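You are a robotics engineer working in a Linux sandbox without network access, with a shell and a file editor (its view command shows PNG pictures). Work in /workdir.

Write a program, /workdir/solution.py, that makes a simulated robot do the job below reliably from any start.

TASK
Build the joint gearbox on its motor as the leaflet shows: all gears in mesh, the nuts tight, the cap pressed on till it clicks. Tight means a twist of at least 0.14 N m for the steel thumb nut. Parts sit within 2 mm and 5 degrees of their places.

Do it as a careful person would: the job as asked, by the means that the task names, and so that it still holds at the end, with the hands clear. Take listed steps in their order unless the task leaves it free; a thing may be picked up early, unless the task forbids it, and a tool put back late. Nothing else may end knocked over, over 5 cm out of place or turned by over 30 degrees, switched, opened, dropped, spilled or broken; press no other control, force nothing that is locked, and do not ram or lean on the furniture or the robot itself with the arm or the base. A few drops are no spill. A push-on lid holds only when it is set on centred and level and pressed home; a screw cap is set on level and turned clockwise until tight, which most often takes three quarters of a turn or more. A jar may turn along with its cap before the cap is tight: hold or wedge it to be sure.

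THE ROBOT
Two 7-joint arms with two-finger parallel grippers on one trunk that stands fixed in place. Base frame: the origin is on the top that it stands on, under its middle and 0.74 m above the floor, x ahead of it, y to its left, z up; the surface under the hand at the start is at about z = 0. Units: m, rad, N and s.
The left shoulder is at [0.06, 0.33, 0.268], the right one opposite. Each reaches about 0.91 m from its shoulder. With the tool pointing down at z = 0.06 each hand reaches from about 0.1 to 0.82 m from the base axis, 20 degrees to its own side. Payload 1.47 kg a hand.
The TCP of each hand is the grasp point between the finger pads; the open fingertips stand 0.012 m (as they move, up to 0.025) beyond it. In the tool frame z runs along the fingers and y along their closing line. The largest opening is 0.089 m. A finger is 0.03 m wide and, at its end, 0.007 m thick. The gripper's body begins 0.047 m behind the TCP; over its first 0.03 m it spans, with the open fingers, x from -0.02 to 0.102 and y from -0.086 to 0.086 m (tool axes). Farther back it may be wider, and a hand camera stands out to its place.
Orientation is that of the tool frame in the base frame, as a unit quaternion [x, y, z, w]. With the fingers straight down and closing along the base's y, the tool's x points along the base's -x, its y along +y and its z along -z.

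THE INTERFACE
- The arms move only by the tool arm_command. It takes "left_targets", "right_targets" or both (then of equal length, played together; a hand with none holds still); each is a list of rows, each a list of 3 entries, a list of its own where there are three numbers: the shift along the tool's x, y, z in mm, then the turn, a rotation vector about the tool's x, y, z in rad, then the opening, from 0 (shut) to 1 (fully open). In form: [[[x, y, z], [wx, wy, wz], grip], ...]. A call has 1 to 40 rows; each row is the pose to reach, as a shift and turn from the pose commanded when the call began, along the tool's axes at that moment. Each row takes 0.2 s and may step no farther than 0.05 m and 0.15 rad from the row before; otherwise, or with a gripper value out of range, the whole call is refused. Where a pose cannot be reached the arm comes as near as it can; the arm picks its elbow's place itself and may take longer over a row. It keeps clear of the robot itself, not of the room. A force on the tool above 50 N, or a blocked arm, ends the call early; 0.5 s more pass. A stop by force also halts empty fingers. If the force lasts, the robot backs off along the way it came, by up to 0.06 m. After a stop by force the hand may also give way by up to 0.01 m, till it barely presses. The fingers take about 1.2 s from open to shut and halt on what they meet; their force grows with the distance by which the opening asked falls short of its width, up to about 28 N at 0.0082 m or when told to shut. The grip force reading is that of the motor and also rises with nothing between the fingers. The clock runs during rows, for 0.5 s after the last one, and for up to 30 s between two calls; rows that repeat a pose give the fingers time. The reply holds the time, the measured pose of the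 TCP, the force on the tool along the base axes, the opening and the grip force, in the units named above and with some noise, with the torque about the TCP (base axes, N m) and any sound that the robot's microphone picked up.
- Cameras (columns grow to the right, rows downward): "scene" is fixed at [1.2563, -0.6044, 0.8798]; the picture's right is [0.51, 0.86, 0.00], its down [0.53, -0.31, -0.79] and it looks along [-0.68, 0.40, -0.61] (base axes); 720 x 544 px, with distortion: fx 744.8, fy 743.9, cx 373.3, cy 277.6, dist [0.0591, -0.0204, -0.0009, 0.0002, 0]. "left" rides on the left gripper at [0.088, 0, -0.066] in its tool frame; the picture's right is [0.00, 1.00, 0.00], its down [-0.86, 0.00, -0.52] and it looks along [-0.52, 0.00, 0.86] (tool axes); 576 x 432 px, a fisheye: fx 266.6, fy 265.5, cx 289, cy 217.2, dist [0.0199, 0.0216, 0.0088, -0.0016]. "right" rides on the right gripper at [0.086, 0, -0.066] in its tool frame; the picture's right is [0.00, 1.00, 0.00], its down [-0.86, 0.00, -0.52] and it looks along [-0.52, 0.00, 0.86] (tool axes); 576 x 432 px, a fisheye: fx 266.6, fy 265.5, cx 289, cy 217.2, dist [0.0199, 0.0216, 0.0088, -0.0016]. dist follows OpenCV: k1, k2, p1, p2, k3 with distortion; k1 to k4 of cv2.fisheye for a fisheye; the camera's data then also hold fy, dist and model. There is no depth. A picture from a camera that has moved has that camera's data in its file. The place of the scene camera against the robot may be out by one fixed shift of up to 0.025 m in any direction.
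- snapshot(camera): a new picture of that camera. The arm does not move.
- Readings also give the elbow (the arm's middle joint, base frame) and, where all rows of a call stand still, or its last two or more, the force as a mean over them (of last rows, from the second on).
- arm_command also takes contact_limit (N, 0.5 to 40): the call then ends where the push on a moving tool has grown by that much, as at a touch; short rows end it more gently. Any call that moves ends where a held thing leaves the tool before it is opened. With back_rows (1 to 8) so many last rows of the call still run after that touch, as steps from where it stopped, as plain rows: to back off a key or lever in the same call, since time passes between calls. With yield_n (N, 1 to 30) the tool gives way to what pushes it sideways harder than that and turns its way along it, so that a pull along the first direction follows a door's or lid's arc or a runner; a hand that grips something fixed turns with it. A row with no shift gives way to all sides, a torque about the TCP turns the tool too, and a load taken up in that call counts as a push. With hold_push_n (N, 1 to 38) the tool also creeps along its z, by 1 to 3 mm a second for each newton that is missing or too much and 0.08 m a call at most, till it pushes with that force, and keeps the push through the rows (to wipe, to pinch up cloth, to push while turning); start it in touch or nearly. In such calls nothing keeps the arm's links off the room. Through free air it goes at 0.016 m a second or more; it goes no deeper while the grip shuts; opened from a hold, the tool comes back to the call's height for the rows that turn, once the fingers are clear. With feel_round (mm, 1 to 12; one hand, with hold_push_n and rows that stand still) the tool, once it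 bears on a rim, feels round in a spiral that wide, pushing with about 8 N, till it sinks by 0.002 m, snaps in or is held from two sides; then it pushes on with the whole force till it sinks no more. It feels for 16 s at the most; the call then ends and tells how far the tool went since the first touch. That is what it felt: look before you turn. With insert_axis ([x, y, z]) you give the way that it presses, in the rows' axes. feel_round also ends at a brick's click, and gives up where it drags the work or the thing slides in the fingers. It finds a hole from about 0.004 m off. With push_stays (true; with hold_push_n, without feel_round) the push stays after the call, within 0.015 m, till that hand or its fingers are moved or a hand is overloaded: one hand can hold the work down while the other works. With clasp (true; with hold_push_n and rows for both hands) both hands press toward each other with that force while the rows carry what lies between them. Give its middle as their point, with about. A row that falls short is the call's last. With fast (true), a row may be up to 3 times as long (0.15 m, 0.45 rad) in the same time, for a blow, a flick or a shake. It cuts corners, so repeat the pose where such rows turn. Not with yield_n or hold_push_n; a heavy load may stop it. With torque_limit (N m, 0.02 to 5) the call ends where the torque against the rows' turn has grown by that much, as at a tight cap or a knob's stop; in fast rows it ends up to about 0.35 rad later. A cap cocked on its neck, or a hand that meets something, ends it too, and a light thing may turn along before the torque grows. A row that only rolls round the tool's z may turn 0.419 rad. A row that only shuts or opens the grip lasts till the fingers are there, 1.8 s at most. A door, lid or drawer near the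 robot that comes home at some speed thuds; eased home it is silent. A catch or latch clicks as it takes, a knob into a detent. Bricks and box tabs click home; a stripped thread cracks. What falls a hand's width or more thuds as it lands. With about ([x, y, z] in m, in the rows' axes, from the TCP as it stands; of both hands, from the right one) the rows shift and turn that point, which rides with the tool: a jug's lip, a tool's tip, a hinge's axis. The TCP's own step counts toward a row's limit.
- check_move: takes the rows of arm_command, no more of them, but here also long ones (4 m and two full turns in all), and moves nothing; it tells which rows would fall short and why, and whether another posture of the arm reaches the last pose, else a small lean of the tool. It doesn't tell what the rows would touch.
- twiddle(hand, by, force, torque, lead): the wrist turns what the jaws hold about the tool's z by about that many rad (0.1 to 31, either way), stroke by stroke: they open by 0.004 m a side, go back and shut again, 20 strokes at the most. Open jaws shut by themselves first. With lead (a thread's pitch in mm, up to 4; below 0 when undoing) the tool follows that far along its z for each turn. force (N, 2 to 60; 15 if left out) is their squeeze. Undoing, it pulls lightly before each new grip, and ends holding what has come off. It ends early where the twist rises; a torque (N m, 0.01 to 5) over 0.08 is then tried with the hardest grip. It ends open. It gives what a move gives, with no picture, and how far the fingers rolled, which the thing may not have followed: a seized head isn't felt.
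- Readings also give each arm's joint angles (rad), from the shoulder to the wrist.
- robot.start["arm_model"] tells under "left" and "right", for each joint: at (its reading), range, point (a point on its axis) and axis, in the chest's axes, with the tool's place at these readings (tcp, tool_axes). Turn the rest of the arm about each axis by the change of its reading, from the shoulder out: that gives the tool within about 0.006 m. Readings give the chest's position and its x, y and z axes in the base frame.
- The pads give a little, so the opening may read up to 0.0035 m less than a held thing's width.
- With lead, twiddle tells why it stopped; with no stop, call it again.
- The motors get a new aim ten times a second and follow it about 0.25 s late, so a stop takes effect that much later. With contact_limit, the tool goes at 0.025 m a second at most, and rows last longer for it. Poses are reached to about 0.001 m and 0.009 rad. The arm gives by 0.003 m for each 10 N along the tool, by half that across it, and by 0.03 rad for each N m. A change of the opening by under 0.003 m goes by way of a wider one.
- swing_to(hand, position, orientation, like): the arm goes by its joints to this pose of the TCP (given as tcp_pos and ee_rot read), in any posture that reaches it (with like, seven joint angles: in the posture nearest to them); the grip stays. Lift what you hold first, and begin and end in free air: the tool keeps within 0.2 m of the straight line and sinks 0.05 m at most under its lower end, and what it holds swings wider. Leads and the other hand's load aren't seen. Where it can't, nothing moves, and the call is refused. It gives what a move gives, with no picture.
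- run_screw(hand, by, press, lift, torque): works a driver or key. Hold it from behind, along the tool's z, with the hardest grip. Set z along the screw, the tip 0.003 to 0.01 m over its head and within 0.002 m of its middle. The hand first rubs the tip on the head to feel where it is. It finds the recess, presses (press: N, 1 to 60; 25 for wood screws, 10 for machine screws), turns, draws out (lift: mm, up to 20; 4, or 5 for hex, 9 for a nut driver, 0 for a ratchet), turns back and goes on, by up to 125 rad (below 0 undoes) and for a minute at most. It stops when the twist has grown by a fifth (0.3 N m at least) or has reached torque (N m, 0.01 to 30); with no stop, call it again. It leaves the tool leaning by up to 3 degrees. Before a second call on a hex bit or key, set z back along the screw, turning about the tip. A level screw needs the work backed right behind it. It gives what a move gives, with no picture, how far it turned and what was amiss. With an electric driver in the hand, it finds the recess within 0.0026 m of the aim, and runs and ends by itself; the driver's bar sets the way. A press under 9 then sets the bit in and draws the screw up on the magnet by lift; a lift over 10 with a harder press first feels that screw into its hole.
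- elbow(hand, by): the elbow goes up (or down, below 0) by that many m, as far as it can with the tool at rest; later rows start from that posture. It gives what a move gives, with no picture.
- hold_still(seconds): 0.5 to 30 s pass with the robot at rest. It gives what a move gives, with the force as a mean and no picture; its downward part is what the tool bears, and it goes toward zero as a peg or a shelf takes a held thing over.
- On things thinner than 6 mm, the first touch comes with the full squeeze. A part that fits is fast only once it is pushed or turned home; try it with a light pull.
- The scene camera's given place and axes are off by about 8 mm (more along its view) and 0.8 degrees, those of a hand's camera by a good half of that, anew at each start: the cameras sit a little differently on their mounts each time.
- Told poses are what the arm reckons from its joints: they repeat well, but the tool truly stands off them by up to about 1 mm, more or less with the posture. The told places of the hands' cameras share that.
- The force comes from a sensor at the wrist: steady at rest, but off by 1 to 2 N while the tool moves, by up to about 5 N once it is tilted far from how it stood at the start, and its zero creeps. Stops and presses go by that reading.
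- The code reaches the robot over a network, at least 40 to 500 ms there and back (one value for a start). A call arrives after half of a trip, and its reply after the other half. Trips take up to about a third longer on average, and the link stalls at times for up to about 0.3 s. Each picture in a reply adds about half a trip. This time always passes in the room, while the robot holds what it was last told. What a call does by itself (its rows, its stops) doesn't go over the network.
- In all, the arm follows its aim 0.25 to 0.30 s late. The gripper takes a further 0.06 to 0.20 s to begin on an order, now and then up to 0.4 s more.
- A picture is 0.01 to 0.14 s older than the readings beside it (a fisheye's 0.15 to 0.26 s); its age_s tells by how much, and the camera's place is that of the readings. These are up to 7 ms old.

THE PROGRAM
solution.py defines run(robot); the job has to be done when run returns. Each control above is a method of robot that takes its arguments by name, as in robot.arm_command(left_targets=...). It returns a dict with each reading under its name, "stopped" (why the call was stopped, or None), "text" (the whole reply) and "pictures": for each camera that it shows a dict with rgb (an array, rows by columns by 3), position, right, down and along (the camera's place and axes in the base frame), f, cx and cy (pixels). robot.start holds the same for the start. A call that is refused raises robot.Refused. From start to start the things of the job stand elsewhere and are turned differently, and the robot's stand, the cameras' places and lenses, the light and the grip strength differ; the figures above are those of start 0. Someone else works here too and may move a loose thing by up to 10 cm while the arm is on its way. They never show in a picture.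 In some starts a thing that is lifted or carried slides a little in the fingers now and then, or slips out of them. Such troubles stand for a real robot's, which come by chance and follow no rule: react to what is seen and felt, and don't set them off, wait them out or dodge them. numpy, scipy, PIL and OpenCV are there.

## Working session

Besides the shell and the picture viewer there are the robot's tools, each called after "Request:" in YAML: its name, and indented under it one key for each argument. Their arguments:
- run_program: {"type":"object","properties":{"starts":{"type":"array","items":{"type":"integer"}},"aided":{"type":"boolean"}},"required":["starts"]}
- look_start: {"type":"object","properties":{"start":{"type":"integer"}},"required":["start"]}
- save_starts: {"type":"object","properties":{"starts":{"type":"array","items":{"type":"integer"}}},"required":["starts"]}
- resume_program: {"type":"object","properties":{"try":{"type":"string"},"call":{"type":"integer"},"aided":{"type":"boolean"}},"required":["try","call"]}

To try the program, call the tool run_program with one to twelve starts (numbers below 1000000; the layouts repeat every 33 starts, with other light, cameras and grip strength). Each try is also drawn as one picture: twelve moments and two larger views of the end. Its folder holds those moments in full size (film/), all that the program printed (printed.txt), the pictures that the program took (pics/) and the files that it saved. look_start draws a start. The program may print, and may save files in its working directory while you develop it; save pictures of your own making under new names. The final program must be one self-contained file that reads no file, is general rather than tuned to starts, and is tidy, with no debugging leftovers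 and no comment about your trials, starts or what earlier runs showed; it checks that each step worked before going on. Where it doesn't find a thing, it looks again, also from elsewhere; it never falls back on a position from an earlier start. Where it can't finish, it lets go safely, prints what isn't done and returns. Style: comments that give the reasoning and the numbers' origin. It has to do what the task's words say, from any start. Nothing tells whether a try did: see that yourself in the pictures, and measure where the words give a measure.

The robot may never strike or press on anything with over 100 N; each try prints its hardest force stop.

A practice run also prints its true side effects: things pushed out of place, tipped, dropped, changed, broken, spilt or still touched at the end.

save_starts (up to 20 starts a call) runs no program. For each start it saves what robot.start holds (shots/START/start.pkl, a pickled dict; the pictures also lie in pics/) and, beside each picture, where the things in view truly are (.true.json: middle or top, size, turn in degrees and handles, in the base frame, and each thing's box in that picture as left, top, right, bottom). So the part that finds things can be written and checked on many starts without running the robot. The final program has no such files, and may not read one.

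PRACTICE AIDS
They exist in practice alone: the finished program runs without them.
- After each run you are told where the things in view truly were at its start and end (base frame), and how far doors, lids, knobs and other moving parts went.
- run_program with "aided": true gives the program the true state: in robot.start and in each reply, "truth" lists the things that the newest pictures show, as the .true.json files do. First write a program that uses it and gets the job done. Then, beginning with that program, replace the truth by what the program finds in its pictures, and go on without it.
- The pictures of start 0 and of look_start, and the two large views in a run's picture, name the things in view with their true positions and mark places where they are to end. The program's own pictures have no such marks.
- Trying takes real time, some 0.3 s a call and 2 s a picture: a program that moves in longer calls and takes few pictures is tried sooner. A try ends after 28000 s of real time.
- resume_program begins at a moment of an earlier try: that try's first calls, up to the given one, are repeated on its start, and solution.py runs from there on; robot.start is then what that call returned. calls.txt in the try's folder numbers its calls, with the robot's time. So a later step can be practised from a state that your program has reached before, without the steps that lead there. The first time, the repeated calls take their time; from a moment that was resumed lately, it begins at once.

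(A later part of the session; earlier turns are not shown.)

View /workdir/runs/036_start1012/film.png

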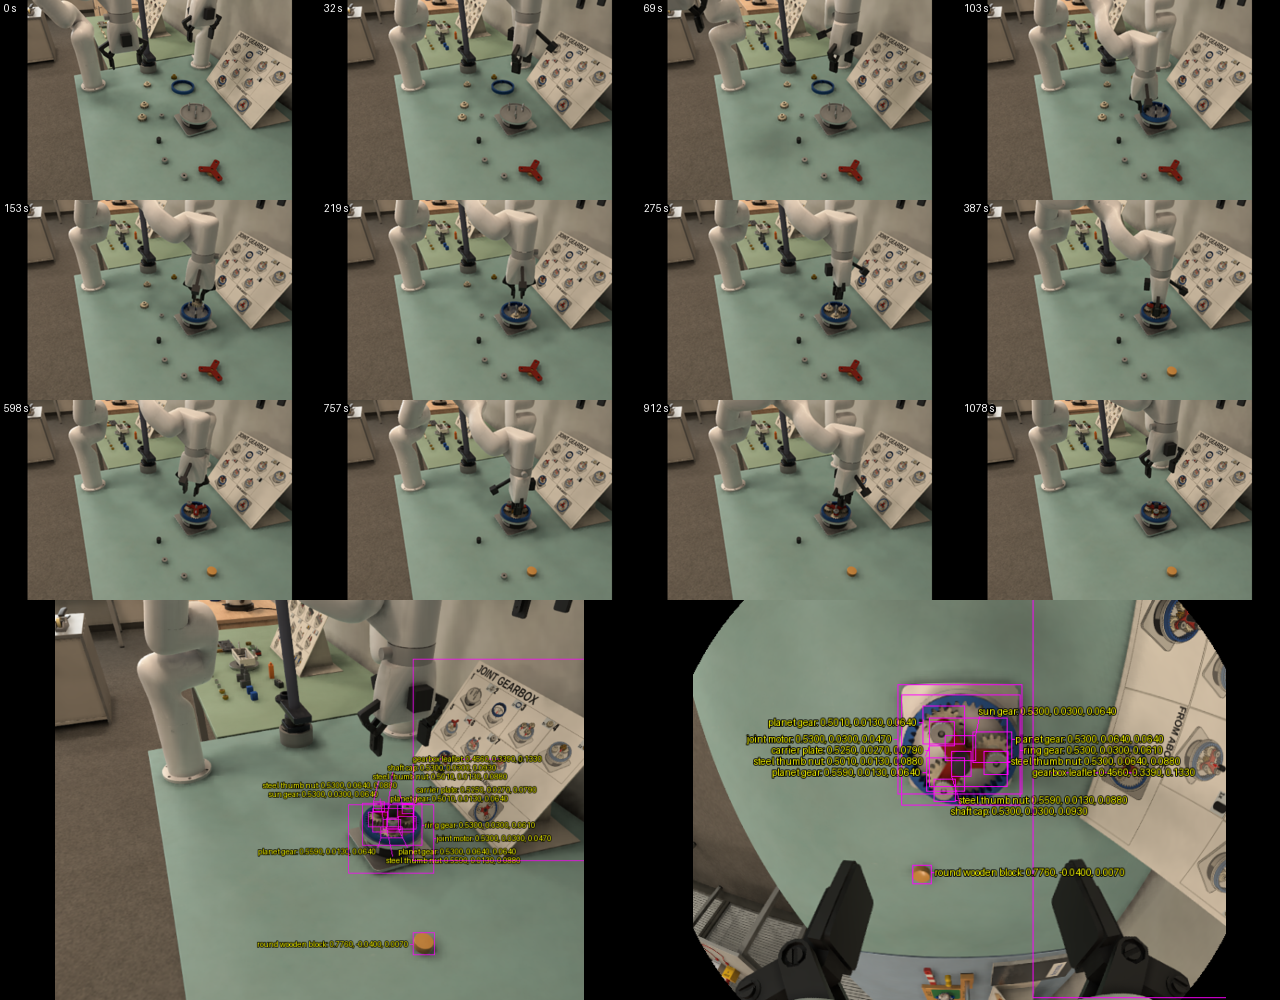

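Request:
run_program:
  starts: [1013,1014,1015,1016,1017,1018,1019,1020,1021,1022,1023,1024]

```text
start 1013: the program ran to its end; ended at 1189 s after 484 calls; force stops 0; side effects: none; picture: runs/037_start1013/film.png
truly, at the start (base frame, m): ring gear middle [0.392, 0.445, 0.009], turned -166.0 degrees; planet gear middle [0.161, 0.365, 0.012], turned 63.0 degrees; planet gear middle [0.44, 0.004, 0.012], turned -53.0 degrees; planet gear middle [0.367, 0.306, 0.012], turned -78.0 degrees; sun gear middle [0.443, 0.181, 0.012], turned 98.0 degrees; carrier plate middle [0.289, -0.069, 0.017], turned -91.0 degrees; steel thumb nut middle [0.218, -0.241, 0.007], turned -56.0 degrees; steel thumb nut middle [0.319, 0.011, 0.007], turned -6.0 degrees; steel thumb nut middle [0.479, -0.166, 0.007], turned 44.0 degrees; shaft cap middle [0.087, 0.039, 0.011], turned -160.0 degrees; gearbox leaflet middle [0.594, 0.205, 0.133], turned -92.0 degrees; joint motor middle [0.33, 0.12, 0.047], turned -90.0 degrees; round wooden block middle [0.282, -0.069, 0.007], turned 167.0 degrees
truly, at the end (base frame, m): ring gear middle [0.329, 0.12, 0.061], turned -102.0 degrees; planet gear middle [0.313, 0.149, 0.064], turned -69.0 degrees; planet gear middle [0.313, 0.091, 0.064], turned -69.0 degrees; planet gear middle [0.363, 0.12, 0.064], turned -47.0 degrees; sun gear middle [0.33, 0.12, 0.064], turned 28.0 degrees; carrier plate middle [0.326, 0.126, 0.079], turned 30.0 degrees; steel thumb nut middle [0.313, 0.149, 0.088], turned -64.0 degrees; steel thumb nut middle [0.364, 0.12, 0.088], turned -75.0 degrees; steel thumb nut middle [0.313, 0.091, 0.088], turned 51.0 degrees; shaft cap middle [0.33, 0.12, 0.093], turned 110.0 degrees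; joint motor middle [0.33, 0.12, 0.047], turned -90.0 degrees; round wooden block middle [0.282, -0.069, 0.007], turned 167.0 degrees; gearbox leaflet middle [0.594, 0.205, 0.133], turned -92.0 degrees
The gearbox is built.

start 1014: the program ran to its end; ended at 1344 s after 463 calls; force stops 0; side effects: none; picture: runs/037_start1014/film.png
truly, at the start (base frame, m): ring gear middle [0.15, -0.023, 0.009], turned -57.0 degrees; planet gear middle [0.157, -0.183, 0.012], turned 70.0 degrees; planet gear middle [0.558, -0.148, 0.012], turned 74.0 degrees; planet gear middle [0.386, 0.018, 0.012], turned -139.0 degrees; sun gear middle [0.396, -0.114, 0.012], turned -69.0 degrees; carrier plate middle [0.765, 0.058, 0.017], turned -1.0 degrees; steel thumb nut middle [0.724, -0.166, 0.007], turned 27.0 degrees; steel thumb nut middle [0.686, 0.025, 0.007], turned 16.0 degrees; steel thumb nut middle [0.81, -0.049, 0.007], turned -149.0 degrees; shaft cap middle [0.664, -0.112, 0.011], turned -114.0 degrees; joint motor middle [0.53, 0.03, 0.047], turned 0.0 degrees; gearbox leaflet middle [0.592, 0.254, 0.133], turned -6.0 degrees
truly, at the end (base frame, m): ring gear middle [0.53, 0.03, 0.061], turned 60.0 degrees; planet gear middle [0.501, 0.013, 0.064], turned 125.0 degrees; planet gear middle [0.559, 0.013, 0.064], turned 78.0 degrees; planet gear middle [0.53, 0.063, 0.064], turned -115.0 degrees; sun gear middle [0.53, 0.03, 0.064], turned -15.0 degrees; carrier plate middle [0.536, 0.026, 0.079], turned -120.0 degrees; steel thumb nut middle [0.53, 0.064, 0.088], turned 32.0 degrees; steel thumb nut middle [0.559, 0.013, 0.088], turned -24.0 degrees; steel thumb nut middle [0.5, 0.013, 0.088], turned 174.0 degrees; shaft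 cap middle [0.53, 0.03, 0.093], turned -69.0 degrees; joint motor middle [0.53, 0.03, 0.047], turned 0.0 degrees; gearbox leaflet middle [0.592, 0.254, 0.133], turned -6.0 degrees; round wooden block middle [0.765, 0.051, 0.007], turned -103.0 degrees
Trying again: what the fingers closed on was not as wide as a ring gear
The gearbox is built.

start 1015: the program ran to its end; ended at 1465 s after 580 calls; force stops 0; side effects: none; picture: runs/037_start1015/film.png
truly, at the start (base frame, m): ring gear middle [0.675, -0.084, 0.009], turned -55.0 degrees; planet gear middle [0.854, -0.03, 0.012], turned 21.0 degrees; planet gear middle [0.734, 0.088, 0.012], turned 99.0 degrees; planet gear middle [0.488, 0.139, 0.012], turned -31.0 degrees; sun gear middle [0.727, 0.174, 0.012], turned -70.0 degrees; carrier plate middle [0.234, -0.005, 0.017], turned 171.0 degrees; steel thumb nut middle [0.15, 0.059, 0.007], turned -57.0 degrees; steel thumb nut middle [0.252, 0.073, 0.007], turned 96.0 degrees; steel thumb nut middle [0.363, -0.005, 0.007], turned -83.0 degrees; shaft cap middle [0.302, -0.097, 0.011], turned -12.0 degrees; joint motor middle [0.47, -0.03, 0.047], turned -180.0 degrees; round wooden block middle [0.235, 0.002, 0.007], turned 69.0 degrees; gearbox leaflet middle [0.57, -0.311, 0.133], turned 172.0 degrees
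truly, at the end (base frame, m): ring gear middle [0.47, -0.029, 0.061], turned 100.0 degrees; planet gear middle [0.441, -0.012, 0.064], turned 83.0 degrees; planet gear middle [0.47, -0.064, 0.064], turned 35.0 degrees; planet gear middle [0.499, -0.013, 0.064], turned -13.0 degrees; sun gear middle [0.47, -0.03, 0.064], turned -128.0 degrees; carrier plate middle [0.47, -0.037, 0.079], turned 180.0 degrees; steel thumb nut middle [0.441, -0.013, 0.088], turned -48.0 degrees; steel thumb nut middle [0.47, -0.064, 0.088], turned 87.0 degrees; steel thumb nut middle [0.499, -0.013, 0.088], turned -108.0 degrees; shaft cap middle [0.47, -0.03, 0.093], turned -26.0 degrees; joint motor middle [0.47, -0.03, 0.047], turned 180.0 degrees; gearbox leaflet middle [0.57, -0.311, 0.133], turned 172.0 degrees; round wooden block middle [0.235, 0.002, 0.007], turned 69.0 degrees
Trying again: the planet gear slipped out of the fingers
Trying again: the sun gear slipped out of the fingers
The gearbox is built.

start 1016: the program ran to its end; ended at 1227 s after 427 calls; force stops 0; side effects: none; picture: runs/037_start1016/film.png
truly, at the start (base frame, m): ring gear middle [0.359, 0.392, 0.009], turned -172.0 degrees; planet gear middle [0.158, 0.332, 0.012], turned 31.0 degrees; planet gear middle [0.187, 0.204, 0.012], turned -26.0 degrees; planet gear middle [0.203, 0.11, 0.012], turned 88.0 degrees; sun gear middle [0.202, 0.466, 0.012], turned -58.0 degrees; carrier plate middle [0.333, -0.054, 0.017], turned -74.0 degrees; steel thumb nut middle [0.113, 0.118, 0.007], turned 168.0 degrees; steel thumb nut middle [0.424, 0.041, 0.007], turned -22.0 degrees; steel thumb nut middle [0.205, -0.2, 0.007], turned 32.0 degrees; shaft cap middle [0.269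, 0.046, 0.011], turned 151.0 degrees; gearbox leaflet middle [0.608, 0.118, 0.133], turned -85.0 degrees; joint motor middle [0.33, 0.17, 0.047], turned -90.0 degrees; round wooden block middle [0.326, -0.056, 0.007], turned -176.0 degrees
truly, at the end (base frame, m): ring gear middle [0.329, 0.17, 0.061], turned -172.0 degrees; planet gear middle [0.312, 0.141, 0.064], turned 46.0 degrees; planet gear middle [0.312, 0.199, 0.064], turned -49.0 degrees; planet gear middle [0.363, 0.17, 0.064], turned 118.0 degrees; sun gear middle [0.329, 0.17, 0.064], turned 151.0 degrees; carrier plate middle [0.326, 0.176, 0.079], turned 29.0 degrees; steel thumb nut middle [0.313, 0.141, 0.088], turned 113.0 degrees; steel thumb nut middle [0.363, 0.17, 0.088], turned -46.0 degrees; steel thumb nut middle [0.312, 0.199, 0.088], turned 52.0 degrees; shaft cap middle [0.329, 0.17, 0.093], turned 166.0 degrees; joint motor middle [0.329, 0.17, 0.047], turned -90.0 degrees; gearbox leaflet middle [0.608, 0.118, 0.133], turned -85.0 degrees; round wooden block middle [0.326, -0.056, 0.007], turned -176.0 degrees; hurdle post middle [0.35, -0.628, 0.069], turned -90.0 degrees; black lab book middle [0.58, -0.61, 0.007], turned -87.0 degrees; hurdle post middle [0.35, -0.692, 0.069], turned -90.0 degrees
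The gearbox is built.

start 1017: the program ran to its end; ended at 1100 s after 425 calls; force stops 0; side effects: none; picture: runs/037_start1017/film.png
truly, at the start (base frame, m): ring gear middle [0.218, 0.085, 0.009], turned -153.0 degrees; planet gear middle [0.359, -0.128, 0.012], turned 176.0 degrees; planet gear middle [0.187, -0.067, 0.012], turned 8.0 degrees; planet gear middle [0.4, -0.237, 0.012], turned 61.0 degrees; sun gear middle [0.096, -0.182, 0.012], turned -75.0 degrees; carrier plate middle [0.634, -0.018, 0.017], turned 42.0 degrees; steel thumb nut middle [0.711, -0.167, 0.007], turned -120.0 degrees; steel thumb nut middle [0.432, 0.142, 0.007], turned -25.0 degrees; steel thumb nut middle [0.506, -0.11, 0.007], turned -150.0 degrees; shaft cap middle [0.546, 0.005, 0.011], turned 20.0 degrees; joint motor middle [0.43, 0.03, 0.047], turned 0.0 degrees; gearbox leaflet middle [0.432, 0.321, 0.133], turned -11.0 degrees
truly, at the end (base frame, m): ring gear middle [0.43, 0.03, 0.061], turned 11.0 degrees; planet gear middle [0.401, 0.013, 0.064], turned -180.0 degrees; planet gear middle [0.43, 0.064, 0.064], turned 35.0 degrees; planet gear middle [0.46, 0.013, 0.064], turned 108.0 degrees; sun gear middle [0.43, 0.03, 0.064], turned -52.0 degrees; carrier plate middle [0.436, 0.027, 0.079], turned -119.0 degrees; steel thumb nut middle [0.459, 0.013, 0.088], turned -126.0 degrees; steel thumb nut middle [0.401, 0.013, 0.088], turned -62.0 degrees; steel thumb nut middle [0.43, 0.064, 0.088], turned -160.0 degrees; shaft cap middle [0.43, 0.03, 0.093], turned 13.0 degrees; joint motor middle [0.43, 0.03, 0.047], turned 0.0 degrees; round wooden block middle [0.638, -0.023, 0.007], turned -60.0 degrees; gearbox leaflet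 middle [0.432, 0.321, 0.133], turned -11.0 degrees
Trying again: what the fingers closed on was not as wide as a planet gear
The gearbox is built.

start 1018: the program ran to its end; ended at 1191 s after 422 calls; force stops 0; side effects: none; picture: runs/037_start1018/film.png
truly, at the start (base frame, m): ring gear middle [0.263, 0.018, 0.009], turned -120.0 degrees; planet gear middle [0.1, 0.017, 0.012], turned -99.0 degrees; planet gear middle [0.175, -0.136, 0.012], turned 178.0 degrees; planet gear middle [0.675, -0.05, 0.012], turned 119.0 degrees; sun gear middle [0.328, -0.251, 0.012], turned -29.0 degrees; carrier plate middle [0.7, 0.085, 0.017], turned 35.0 degrees; steel thumb nut middle [0.375, -0.057, 0.007], turned -80.0 degrees; steel thumb nut middle [0.437, -0.089, 0.007], turned 30.0 degrees; steel thumb nut middle [0.705, -0.175, 0.007], turned -26.0 degrees; shaft cap middle [0.821, 0.201, 0.011], turned 35.0 degrees; joint motor middle [0.53, 0.03, 0.047], turned 0.0 degrees; gearbox leaflet middle [0.486, 0.328, 0.133], turned -5.0 degrees; round wooden block middle [0.704, 0.079, 0.007], turned -67.0 degrees
truly, at the end (base frame, m): ring gear middle [0.53, 0.03, 0.061], turned 44.0 degrees; planet gear middle [0.53, 0.064, 0.064], turned 178.0 degrees; planet gear middle [0.5, 0.013, 0.064], turned 154.0 degrees; planet gear middle [0.559, 0.013, 0.064], turned 82.0 degrees; sun gear middle [0.53, 0.03, 0.064], turned -22.0 degrees; carrier plate middle [0.53, 0.037, 0.079], turned 0.0 degrees; steel thumb nut middle [0.501, 0.013, 0.088], turned -83.0 degrees; steel thumb nut middle [0.559, 0.013, 0.088], turned 31.0 degrees; steel thumb nut middle [0.53, 0.064, 0.088], turned -34.0 degrees; shaft cap middle [0.53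, 0.03, 0.093], turned -71.0 degrees; joint motor middle [0.53, 0.03, 0.047], turned 0.0 degrees; round wooden block middle [0.704, 0.079, 0.007], turned -67.0 degrees; gearbox leaflet middle [0.486, 0.328, 0.133], turned -5.0 degrees
The gearbox is built.

start 1019: the program ran to its end; ended at 2056 s after 922 calls; force stops 0; side effects: none; picture: runs/037_start1019/film.png
truly, at the start (base frame, m): ring gear middle [0.224, -0.023, 0.009], turned 154.0 degrees; planet gear middle [0.368, 0.052, 0.012], turned -34.0 degrees; planet gear middle [0.646, -0.089, 0.012], turned -124.0 degrees; planet gear middle [0.339, 0.131, 0.012], turned 54.0 degrees; sun gear middle [0.309, -0.261, 0.012], turned 15.0 degrees; carrier plate middle [0.746, 0.043, 0.017], turned -20.0 degrees; steel thumb nut middle [0.646, 0.027, 0.007], turned 41.0 degrees; steel thumb nut middle [0.824, 0.206, 0.007], turned 121.0 degrees; steel thumb nut middle [0.602, -0.184, 0.007], turned 171.0 degrees; shaft cap middle [0.835, 0.076, 0.011], turned -37.0 degrees; joint motor middle [0.53, 0.03, 0.047], turned 0.0 degrees; gearbox leaflet middle [0.522, 0.31, 0.133], turned -7.0 degrees
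truly, at the end (base frame, m): ring gear middle [0.53, 0.031, 0.061], turned -40.0 degrees; planet gear middle [0.53, 0.064, 0.064], turned -37.0 degrees; planet gear middle [0.559, 0.014, 0.064], turned -180.0 degrees; planet gear middle [0.501, 0.013, 0.064], turned 83.0 degrees; sun gear middle [0.53, 0.03, 0.064], turned 71.0 degrees; carrier plate middle [0.536, 0.027, 0.079], turned -119.0 degrees; steel thumb nut middle [0.559, 0.014, 0.088], turned 21.0 degrees; steel thumb nut middle [0.529, 0.064, 0.088], turned -47.0 degrees; steel thumb nut middle [0.501, 0.013, 0.088], turned 163.0 degrees; shaft cap middle [0.714, 0.311, 0.014], turned -122.0 degrees; gearbox leaflet middle [0.521, 0.315, 0.133], turned -7.0 degrees
Trying again: what the fingers closed on was not as wide as a shaft cap
Trying again: the shaft cap slipped out of the fingers
Trying again: no shaft cap could be measured
Trying again: no shaft cap could be measured
Stopped, as no shaft cap was found that could be taken. Not fitted: shaft cap.

start 1020: the program ran to its end; ended at 1176 s after 449 calls; force stops 0; side effects: none; picture: runs/037_start1020/film.png
truly, at the start (base frame, m): ring gear middle [0.654, -0.12, 0.009], turned -93.0 degrees; planet gear middle [0.664, 0.096, 0.012], turned -139.0 degrees; planet gear middle [0.74, 0.094, 0.012], turned -132.0 degrees; planet gear middle [0.782, -0.164, 0.012], turned -174.0 degrees; sun gear middle [0.613, -0.012, 0.012], turned 163.0 degrees; carrier plate middle [0.237, 0.015, 0.017], turned 156.0 degrees; steel thumb nut middle [0.291, -0.084, 0.007], turned 10.0 degrees; steel thumb nut middle [0.461, 0.179, 0.007], turned 37.0 degrees; steel thumb nut middle [0.209, 0.097, 0.007], turned -4.0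 degrees; shaft cap middle [0.078, -0.036, 0.011], turned -129.0 degrees; gearbox leaflet middle [0.591, -0.322, 0.133], turned 175.0 degrees; joint motor middle [0.47, -0.03, 0.047], turned 180.0 degrees; round wooden block middle [0.239, 0.021, 0.007], turned 54.0 degrees
truly, at the end (base frame, m): ring gear middle [0.47, -0.03, 0.061], turned 55.0 degrees; planet gear middle [0.441, -0.013, 0.064], turned 126.0 degrees; planet gear middle [0.47, -0.064, 0.064], turned 171.0 degrees; planet gear middle [0.499, -0.013, 0.064], turned -163.0 degrees; sun gear middle [0.47, -0.03, 0.064], turned 152.0 degrees; carrier plate middle [0.476, -0.027, 0.079], turned -60.0 degrees; steel thumb nut middle [0.47, -0.064, 0.088], turned 0.0 degrees; steel thumb nut middle [0.499, -0.013, 0.088], turned -2.0 degrees; steel thumb nut middle [0.441, -0.013, 0.088], turned -12.0 degrees; shaft cap middle [0.47, -0.03, 0.093], turned -69.0 degrees; joint motor middle [0.47, -0.03, 0.047], turned 180.0 degrees; round wooden block middle [0.239, 0.021, 0.007], turned 54.0 degrees; gearbox leaflet middle [0.591, -0.322, 0.133], turned 175.0 degrees
The gearbox is built.

start 1021: the program ran to its end; ended at 1396 s after 519 calls; force stops 0; side effects: none; picture: runs/037_start1021/film.png
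truly, at the start (base frame, m): ring gear middle [0.365, -0.181, 0.009], turned -48.0 degrees; planet gear middle [0.389, 0.17, 0.012], turned -34.0 degrees; planet gear middle [0.2, -0.139, 0.012], turned 36.0 degrees; planet gear middle [0.525, 0.161, 0.012], turned -108.0 degrees; sun gear middle [0.207, -0.009, 0.012], turned 33.0 degrees; carrier plate middle [0.739, 0.102, 0.017], turned 26.0 degrees; steel thumb nut middle [0.643, -0.124, 0.007], turned -81.0 degrees; steel thumb nut middle [0.741, -0.099, 0.007], turned -131.0 degrees; steel thumb nut middle [0.803, -0.054, 0.007], turned -83.0 degrees; shaft cap middle [0.737, 0.023, 0.011], turned 161.0 degrees; joint motor middle [0.53, 0.03, 0.047], turned 0.0 degrees; gearbox leaflet middle [0.579, 0.322, 0.133], turned -3.0 degrees
truly, at the end (base frame, m): ring gear middle [0.529, 0.03, 0.061], turned 24.0 degrees; planet gear middle [0.529, 0.064, 0.064], turned -48.0 degrees; planet gear middle [0.558, 0.013, 0.064], turned -47.0 degrees; planet gear middle [0.5, 0.014, 0.064], turned 147.0 degrees; sun gear middle [0.529, 0.03, 0.064], turned 141.0 degrees; carrier plate middle [0.528, 0.037, 0.079], turned 0.0 degrees; steel thumb nut middle [0.558, 0.014, 0.088], turned -102.0 degrees; steel thumb nut middle [0.5, 0.014, 0.088], turned 177.0 degrees; steel thumb nut middle [0.529, 0.064, 0.088], turned 178.0 degrees; shaft cap middle [0.529, 0.03, 0.093], turned 102.0 degrees; joint motor middle [0.529, 0.03, 0.047], turned 0.0 degrees; round wooden block middle [0.742, 0.096, 0.007], turned -76.0 degrees; gearbox leaflet middle [0.579, 0.322, 0.133], turned -3.0 degrees
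Trying again: the thumb nut slipped out of the fingers
The gearbox is built.

start 1022: the program ran to its end; ended at 1179 s after 422 calls; force stops 0; side effects: none; picture: runs/037_start1022/film.png
truly, at the start (base frame, m): ring gear middle [0.324, 0.033, 0.009], turned 43.0 degrees; planet gear middle [0.461, -0.211, 0.012], turned -166.0 degrees; planet gear middle [0.34, -0.177, 0.012], turned -138.0 degrees; planet gear middle [0.244, -0.193, 0.012], turned -2.0 degrees; sun gear middle [0.182, -0.041, 0.012], turned 128.0 degrees; carrier plate middle [0.727, 0.034, 0.017], turned -3.0 degrees; steel thumb nut middle [0.723, -0.197, 0.007], turned -58.0 degrees; steel thumb nut middle [0.814, 0.04, 0.007], turned 134.0 degrees; steel thumb nut middle [0.644, 0.064, 0.007], turned 118.0 degrees; shaft cap middle [0.713, -0.064, 0.011], turned 50.0 degrees; gearbox leaflet middle [0.567, 0.298, 0.133], turned -10.0 degrees; joint motor middle [0.53, 0.03, 0.047], turned 0.0 degrees
truly, at the end (base frame, m): ring gear middle [0.53, 0.03, 0.061], turned -122.0 degrees; planet gear middle [0.559, 0.013, 0.064], turned -143.0 degrees; planet gear middle [0.53, 0.063, 0.064], turned -95.0 degrees; planet gear middle [0.5, 0.013, 0.064], turned 27.0 degrees; sun gear middle [0.53, 0.03, 0.064], turned 141.0 degrees; carrier plate middle [0.536, 0.027, 0.079], turned -120.0 degrees; steel thumb nut middle [0.53, 0.064, 0.088], turned -54.0 degrees; steel thumb nut middle [0.5, 0.013, 0.088], turned -12.0 degrees; steel thumb nut middle [0.559, 0.013, 0.088], turned 87.0 degrees; shaft cap middle [0.53, 0.03, 0.093], turned 110.0 degrees; joint motor middle [0.53, 0.03, 0.047], turned 0.0 degrees; gearbox leaflet middle [0.567, 0.298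, 0.133], turned -10.0 degrees; round wooden block middle [0.727, 0.027, 0.007], turned -105.0 degrees
The gearbox is built.

start 1023: the program ran to its end; ended at 1141 s after 421 calls; force stops 0; side effects: none; picture: runs/037_start1023/film.png
truly, at the start (base frame, m): ring gear middle [0.192, 0.06, 0.009], turned 19.0 degrees; planet gear middle [0.207, -0.22, 0.012], turned -96.0 degrees; planet gear middle [0.275, -0.174, 0.012], turned 0.0 degrees; planet gear middle [0.5, -0.108, 0.012], turned -27.0 degrees; sun gear middle [0.376, -0.124, 0.012], turned -125.0 degrees; carrier plate middle [0.594, 0.153, 0.017], turned 5.0 degrees; steel thumb nut middle [0.739, -0.086, 0.007], turned 159.0 degrees; steel thumb nut middle [0.682, -0.043, 0.007], turned -137.0 degrees; steel thumb nut middle [0.612, -0.093, 0.007], turned 81.0 degrees; shaft cap middle [0.574, -0.02, 0.011], turned -105.0 degrees; gearbox leaflet middle [0.432, 0.339, 0.133], turned -5.0 degrees; joint motor middle [0.43, 0.03, 0.047], turned 0.0 degrees; round wooden block middle [0.595, 0.146, 0.007], turned -97.0 degrees
truly, at the end (base frame, m): ring gear middle [0.43, 0.029, 0.061], turned -176.0 degrees; planet gear middle [0.43, 0.064, 0.064], turned 136.0 degrees; planet gear middle [0.401, 0.013, 0.064], turned -7.0 degrees; planet gear middle [0.459, 0.013, 0.064], turned 16.0 degrees; sun gear middle [0.429, 0.03, 0.064], turned -58.0 degrees; carrier plate middle [0.43, 0.037, 0.079], turned 0.0 degrees; steel thumb nut middle [0.401, 0.013, 0.088], turned 76.0 degrees; steel thumb nut middle [0.459, 0.013, 0.088], turned -129.0 degrees; steel thumb nut middle [0.43, 0.063, 0.088], turned 77.0 degrees; shaft cap middle [0.43, 0.03, 0.093],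 turned -105.0 degrees; joint motor middle [0.43, 0.03, 0.047], turned 0.0 degrees; round wooden block middle [0.595, 0.146, 0.007], turned -97.0 degrees; gearbox leaflet middle [0.432, 0.339, 0.133], turned -5.0 degrees
Trying again: what the fingers closed on was not as wide as a thumb nut
The gearbox is built.

start 1024: the program ran to its end; ended at 1331 s after 488 calls; force stops 0; side effects: none; picture: runs/037_start1024/film.png
truly, at the start (base frame, m): ring gear middle [0.287, 0.022, 0.009], turned 106.0 degrees; planet gear middle [0.233, -0.257, 0.012], turned -44.0 degrees; planet gear middle [0.145, 0.088, 0.012], turned -152.0 degrees; planet gear middle [0.191, -0.103, 0.012], turned 171.0 degrees; sun gear middle [0.075, 0.061, 0.012], turned -65.0 degrees; carrier plate middle [0.506, -0.254, 0.017], turned -43.0 degrees; steel thumb nut middle [0.366, -0.383, 0.007], turned -52.0 degrees; steel thumb nut middle [0.681, -0.297, 0.007], turned -32.0 degrees; steel thumb nut middle [0.599, -0.28, 0.007], turned -23.0 degrees; shaft cap middle [0.497, -0.446, 0.011], turned -72.0 degrees; gearbox leaflet middle [0.59, 0.064, 0.133], turned -48.0 degrees; joint motor middle [0.396, -0.141, 0.047], turned -45.0 degrees; round wooden block middle [0.502, -0.259, 0.007], turned -145.0 degrees
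truly, at the end (base frame, m): ring gear middle [0.396, -0.141, 0.061], turned -122.0 degrees; planet gear middle [0.405, -0.174, 0.064], turned 33.0 degrees; planet gear middle [0.42, -0.117, 0.064], turned 128.0 degrees; planet gear middle [0.363, -0.133, 0.064], turned 178.0 degrees; sun gear middle [0.396, -0.141, 0.064], turned 30.0 degrees; carrier plate middle [0.401, -0.137, 0.079], turned -45.0 degrees; steel thumb nut middle [0.363, -0.133, 0.088], turned -28.0 degrees; steel thumb nut middle [0.405, -0.174, 0.088], turned -40.0 degrees; steel thumb nut middle [0.42, -0.118, 0.088], turned -27.0 degrees; shaft cap middle [0.396, -0.141, 0.093], turned 3.0 degrees; joint motor middle [0.396, -0.141, 0.047], turned -45.0 degrees; round wooden block middle [0.502, -0.259, 0.007], turned -145.0 degrees; gearbox leaflet middle [0.59, 0.064, 0.133], turned -48.0 degrees
Trying again: the planet gear slipped out of the fingers
The gearbox is built.
```

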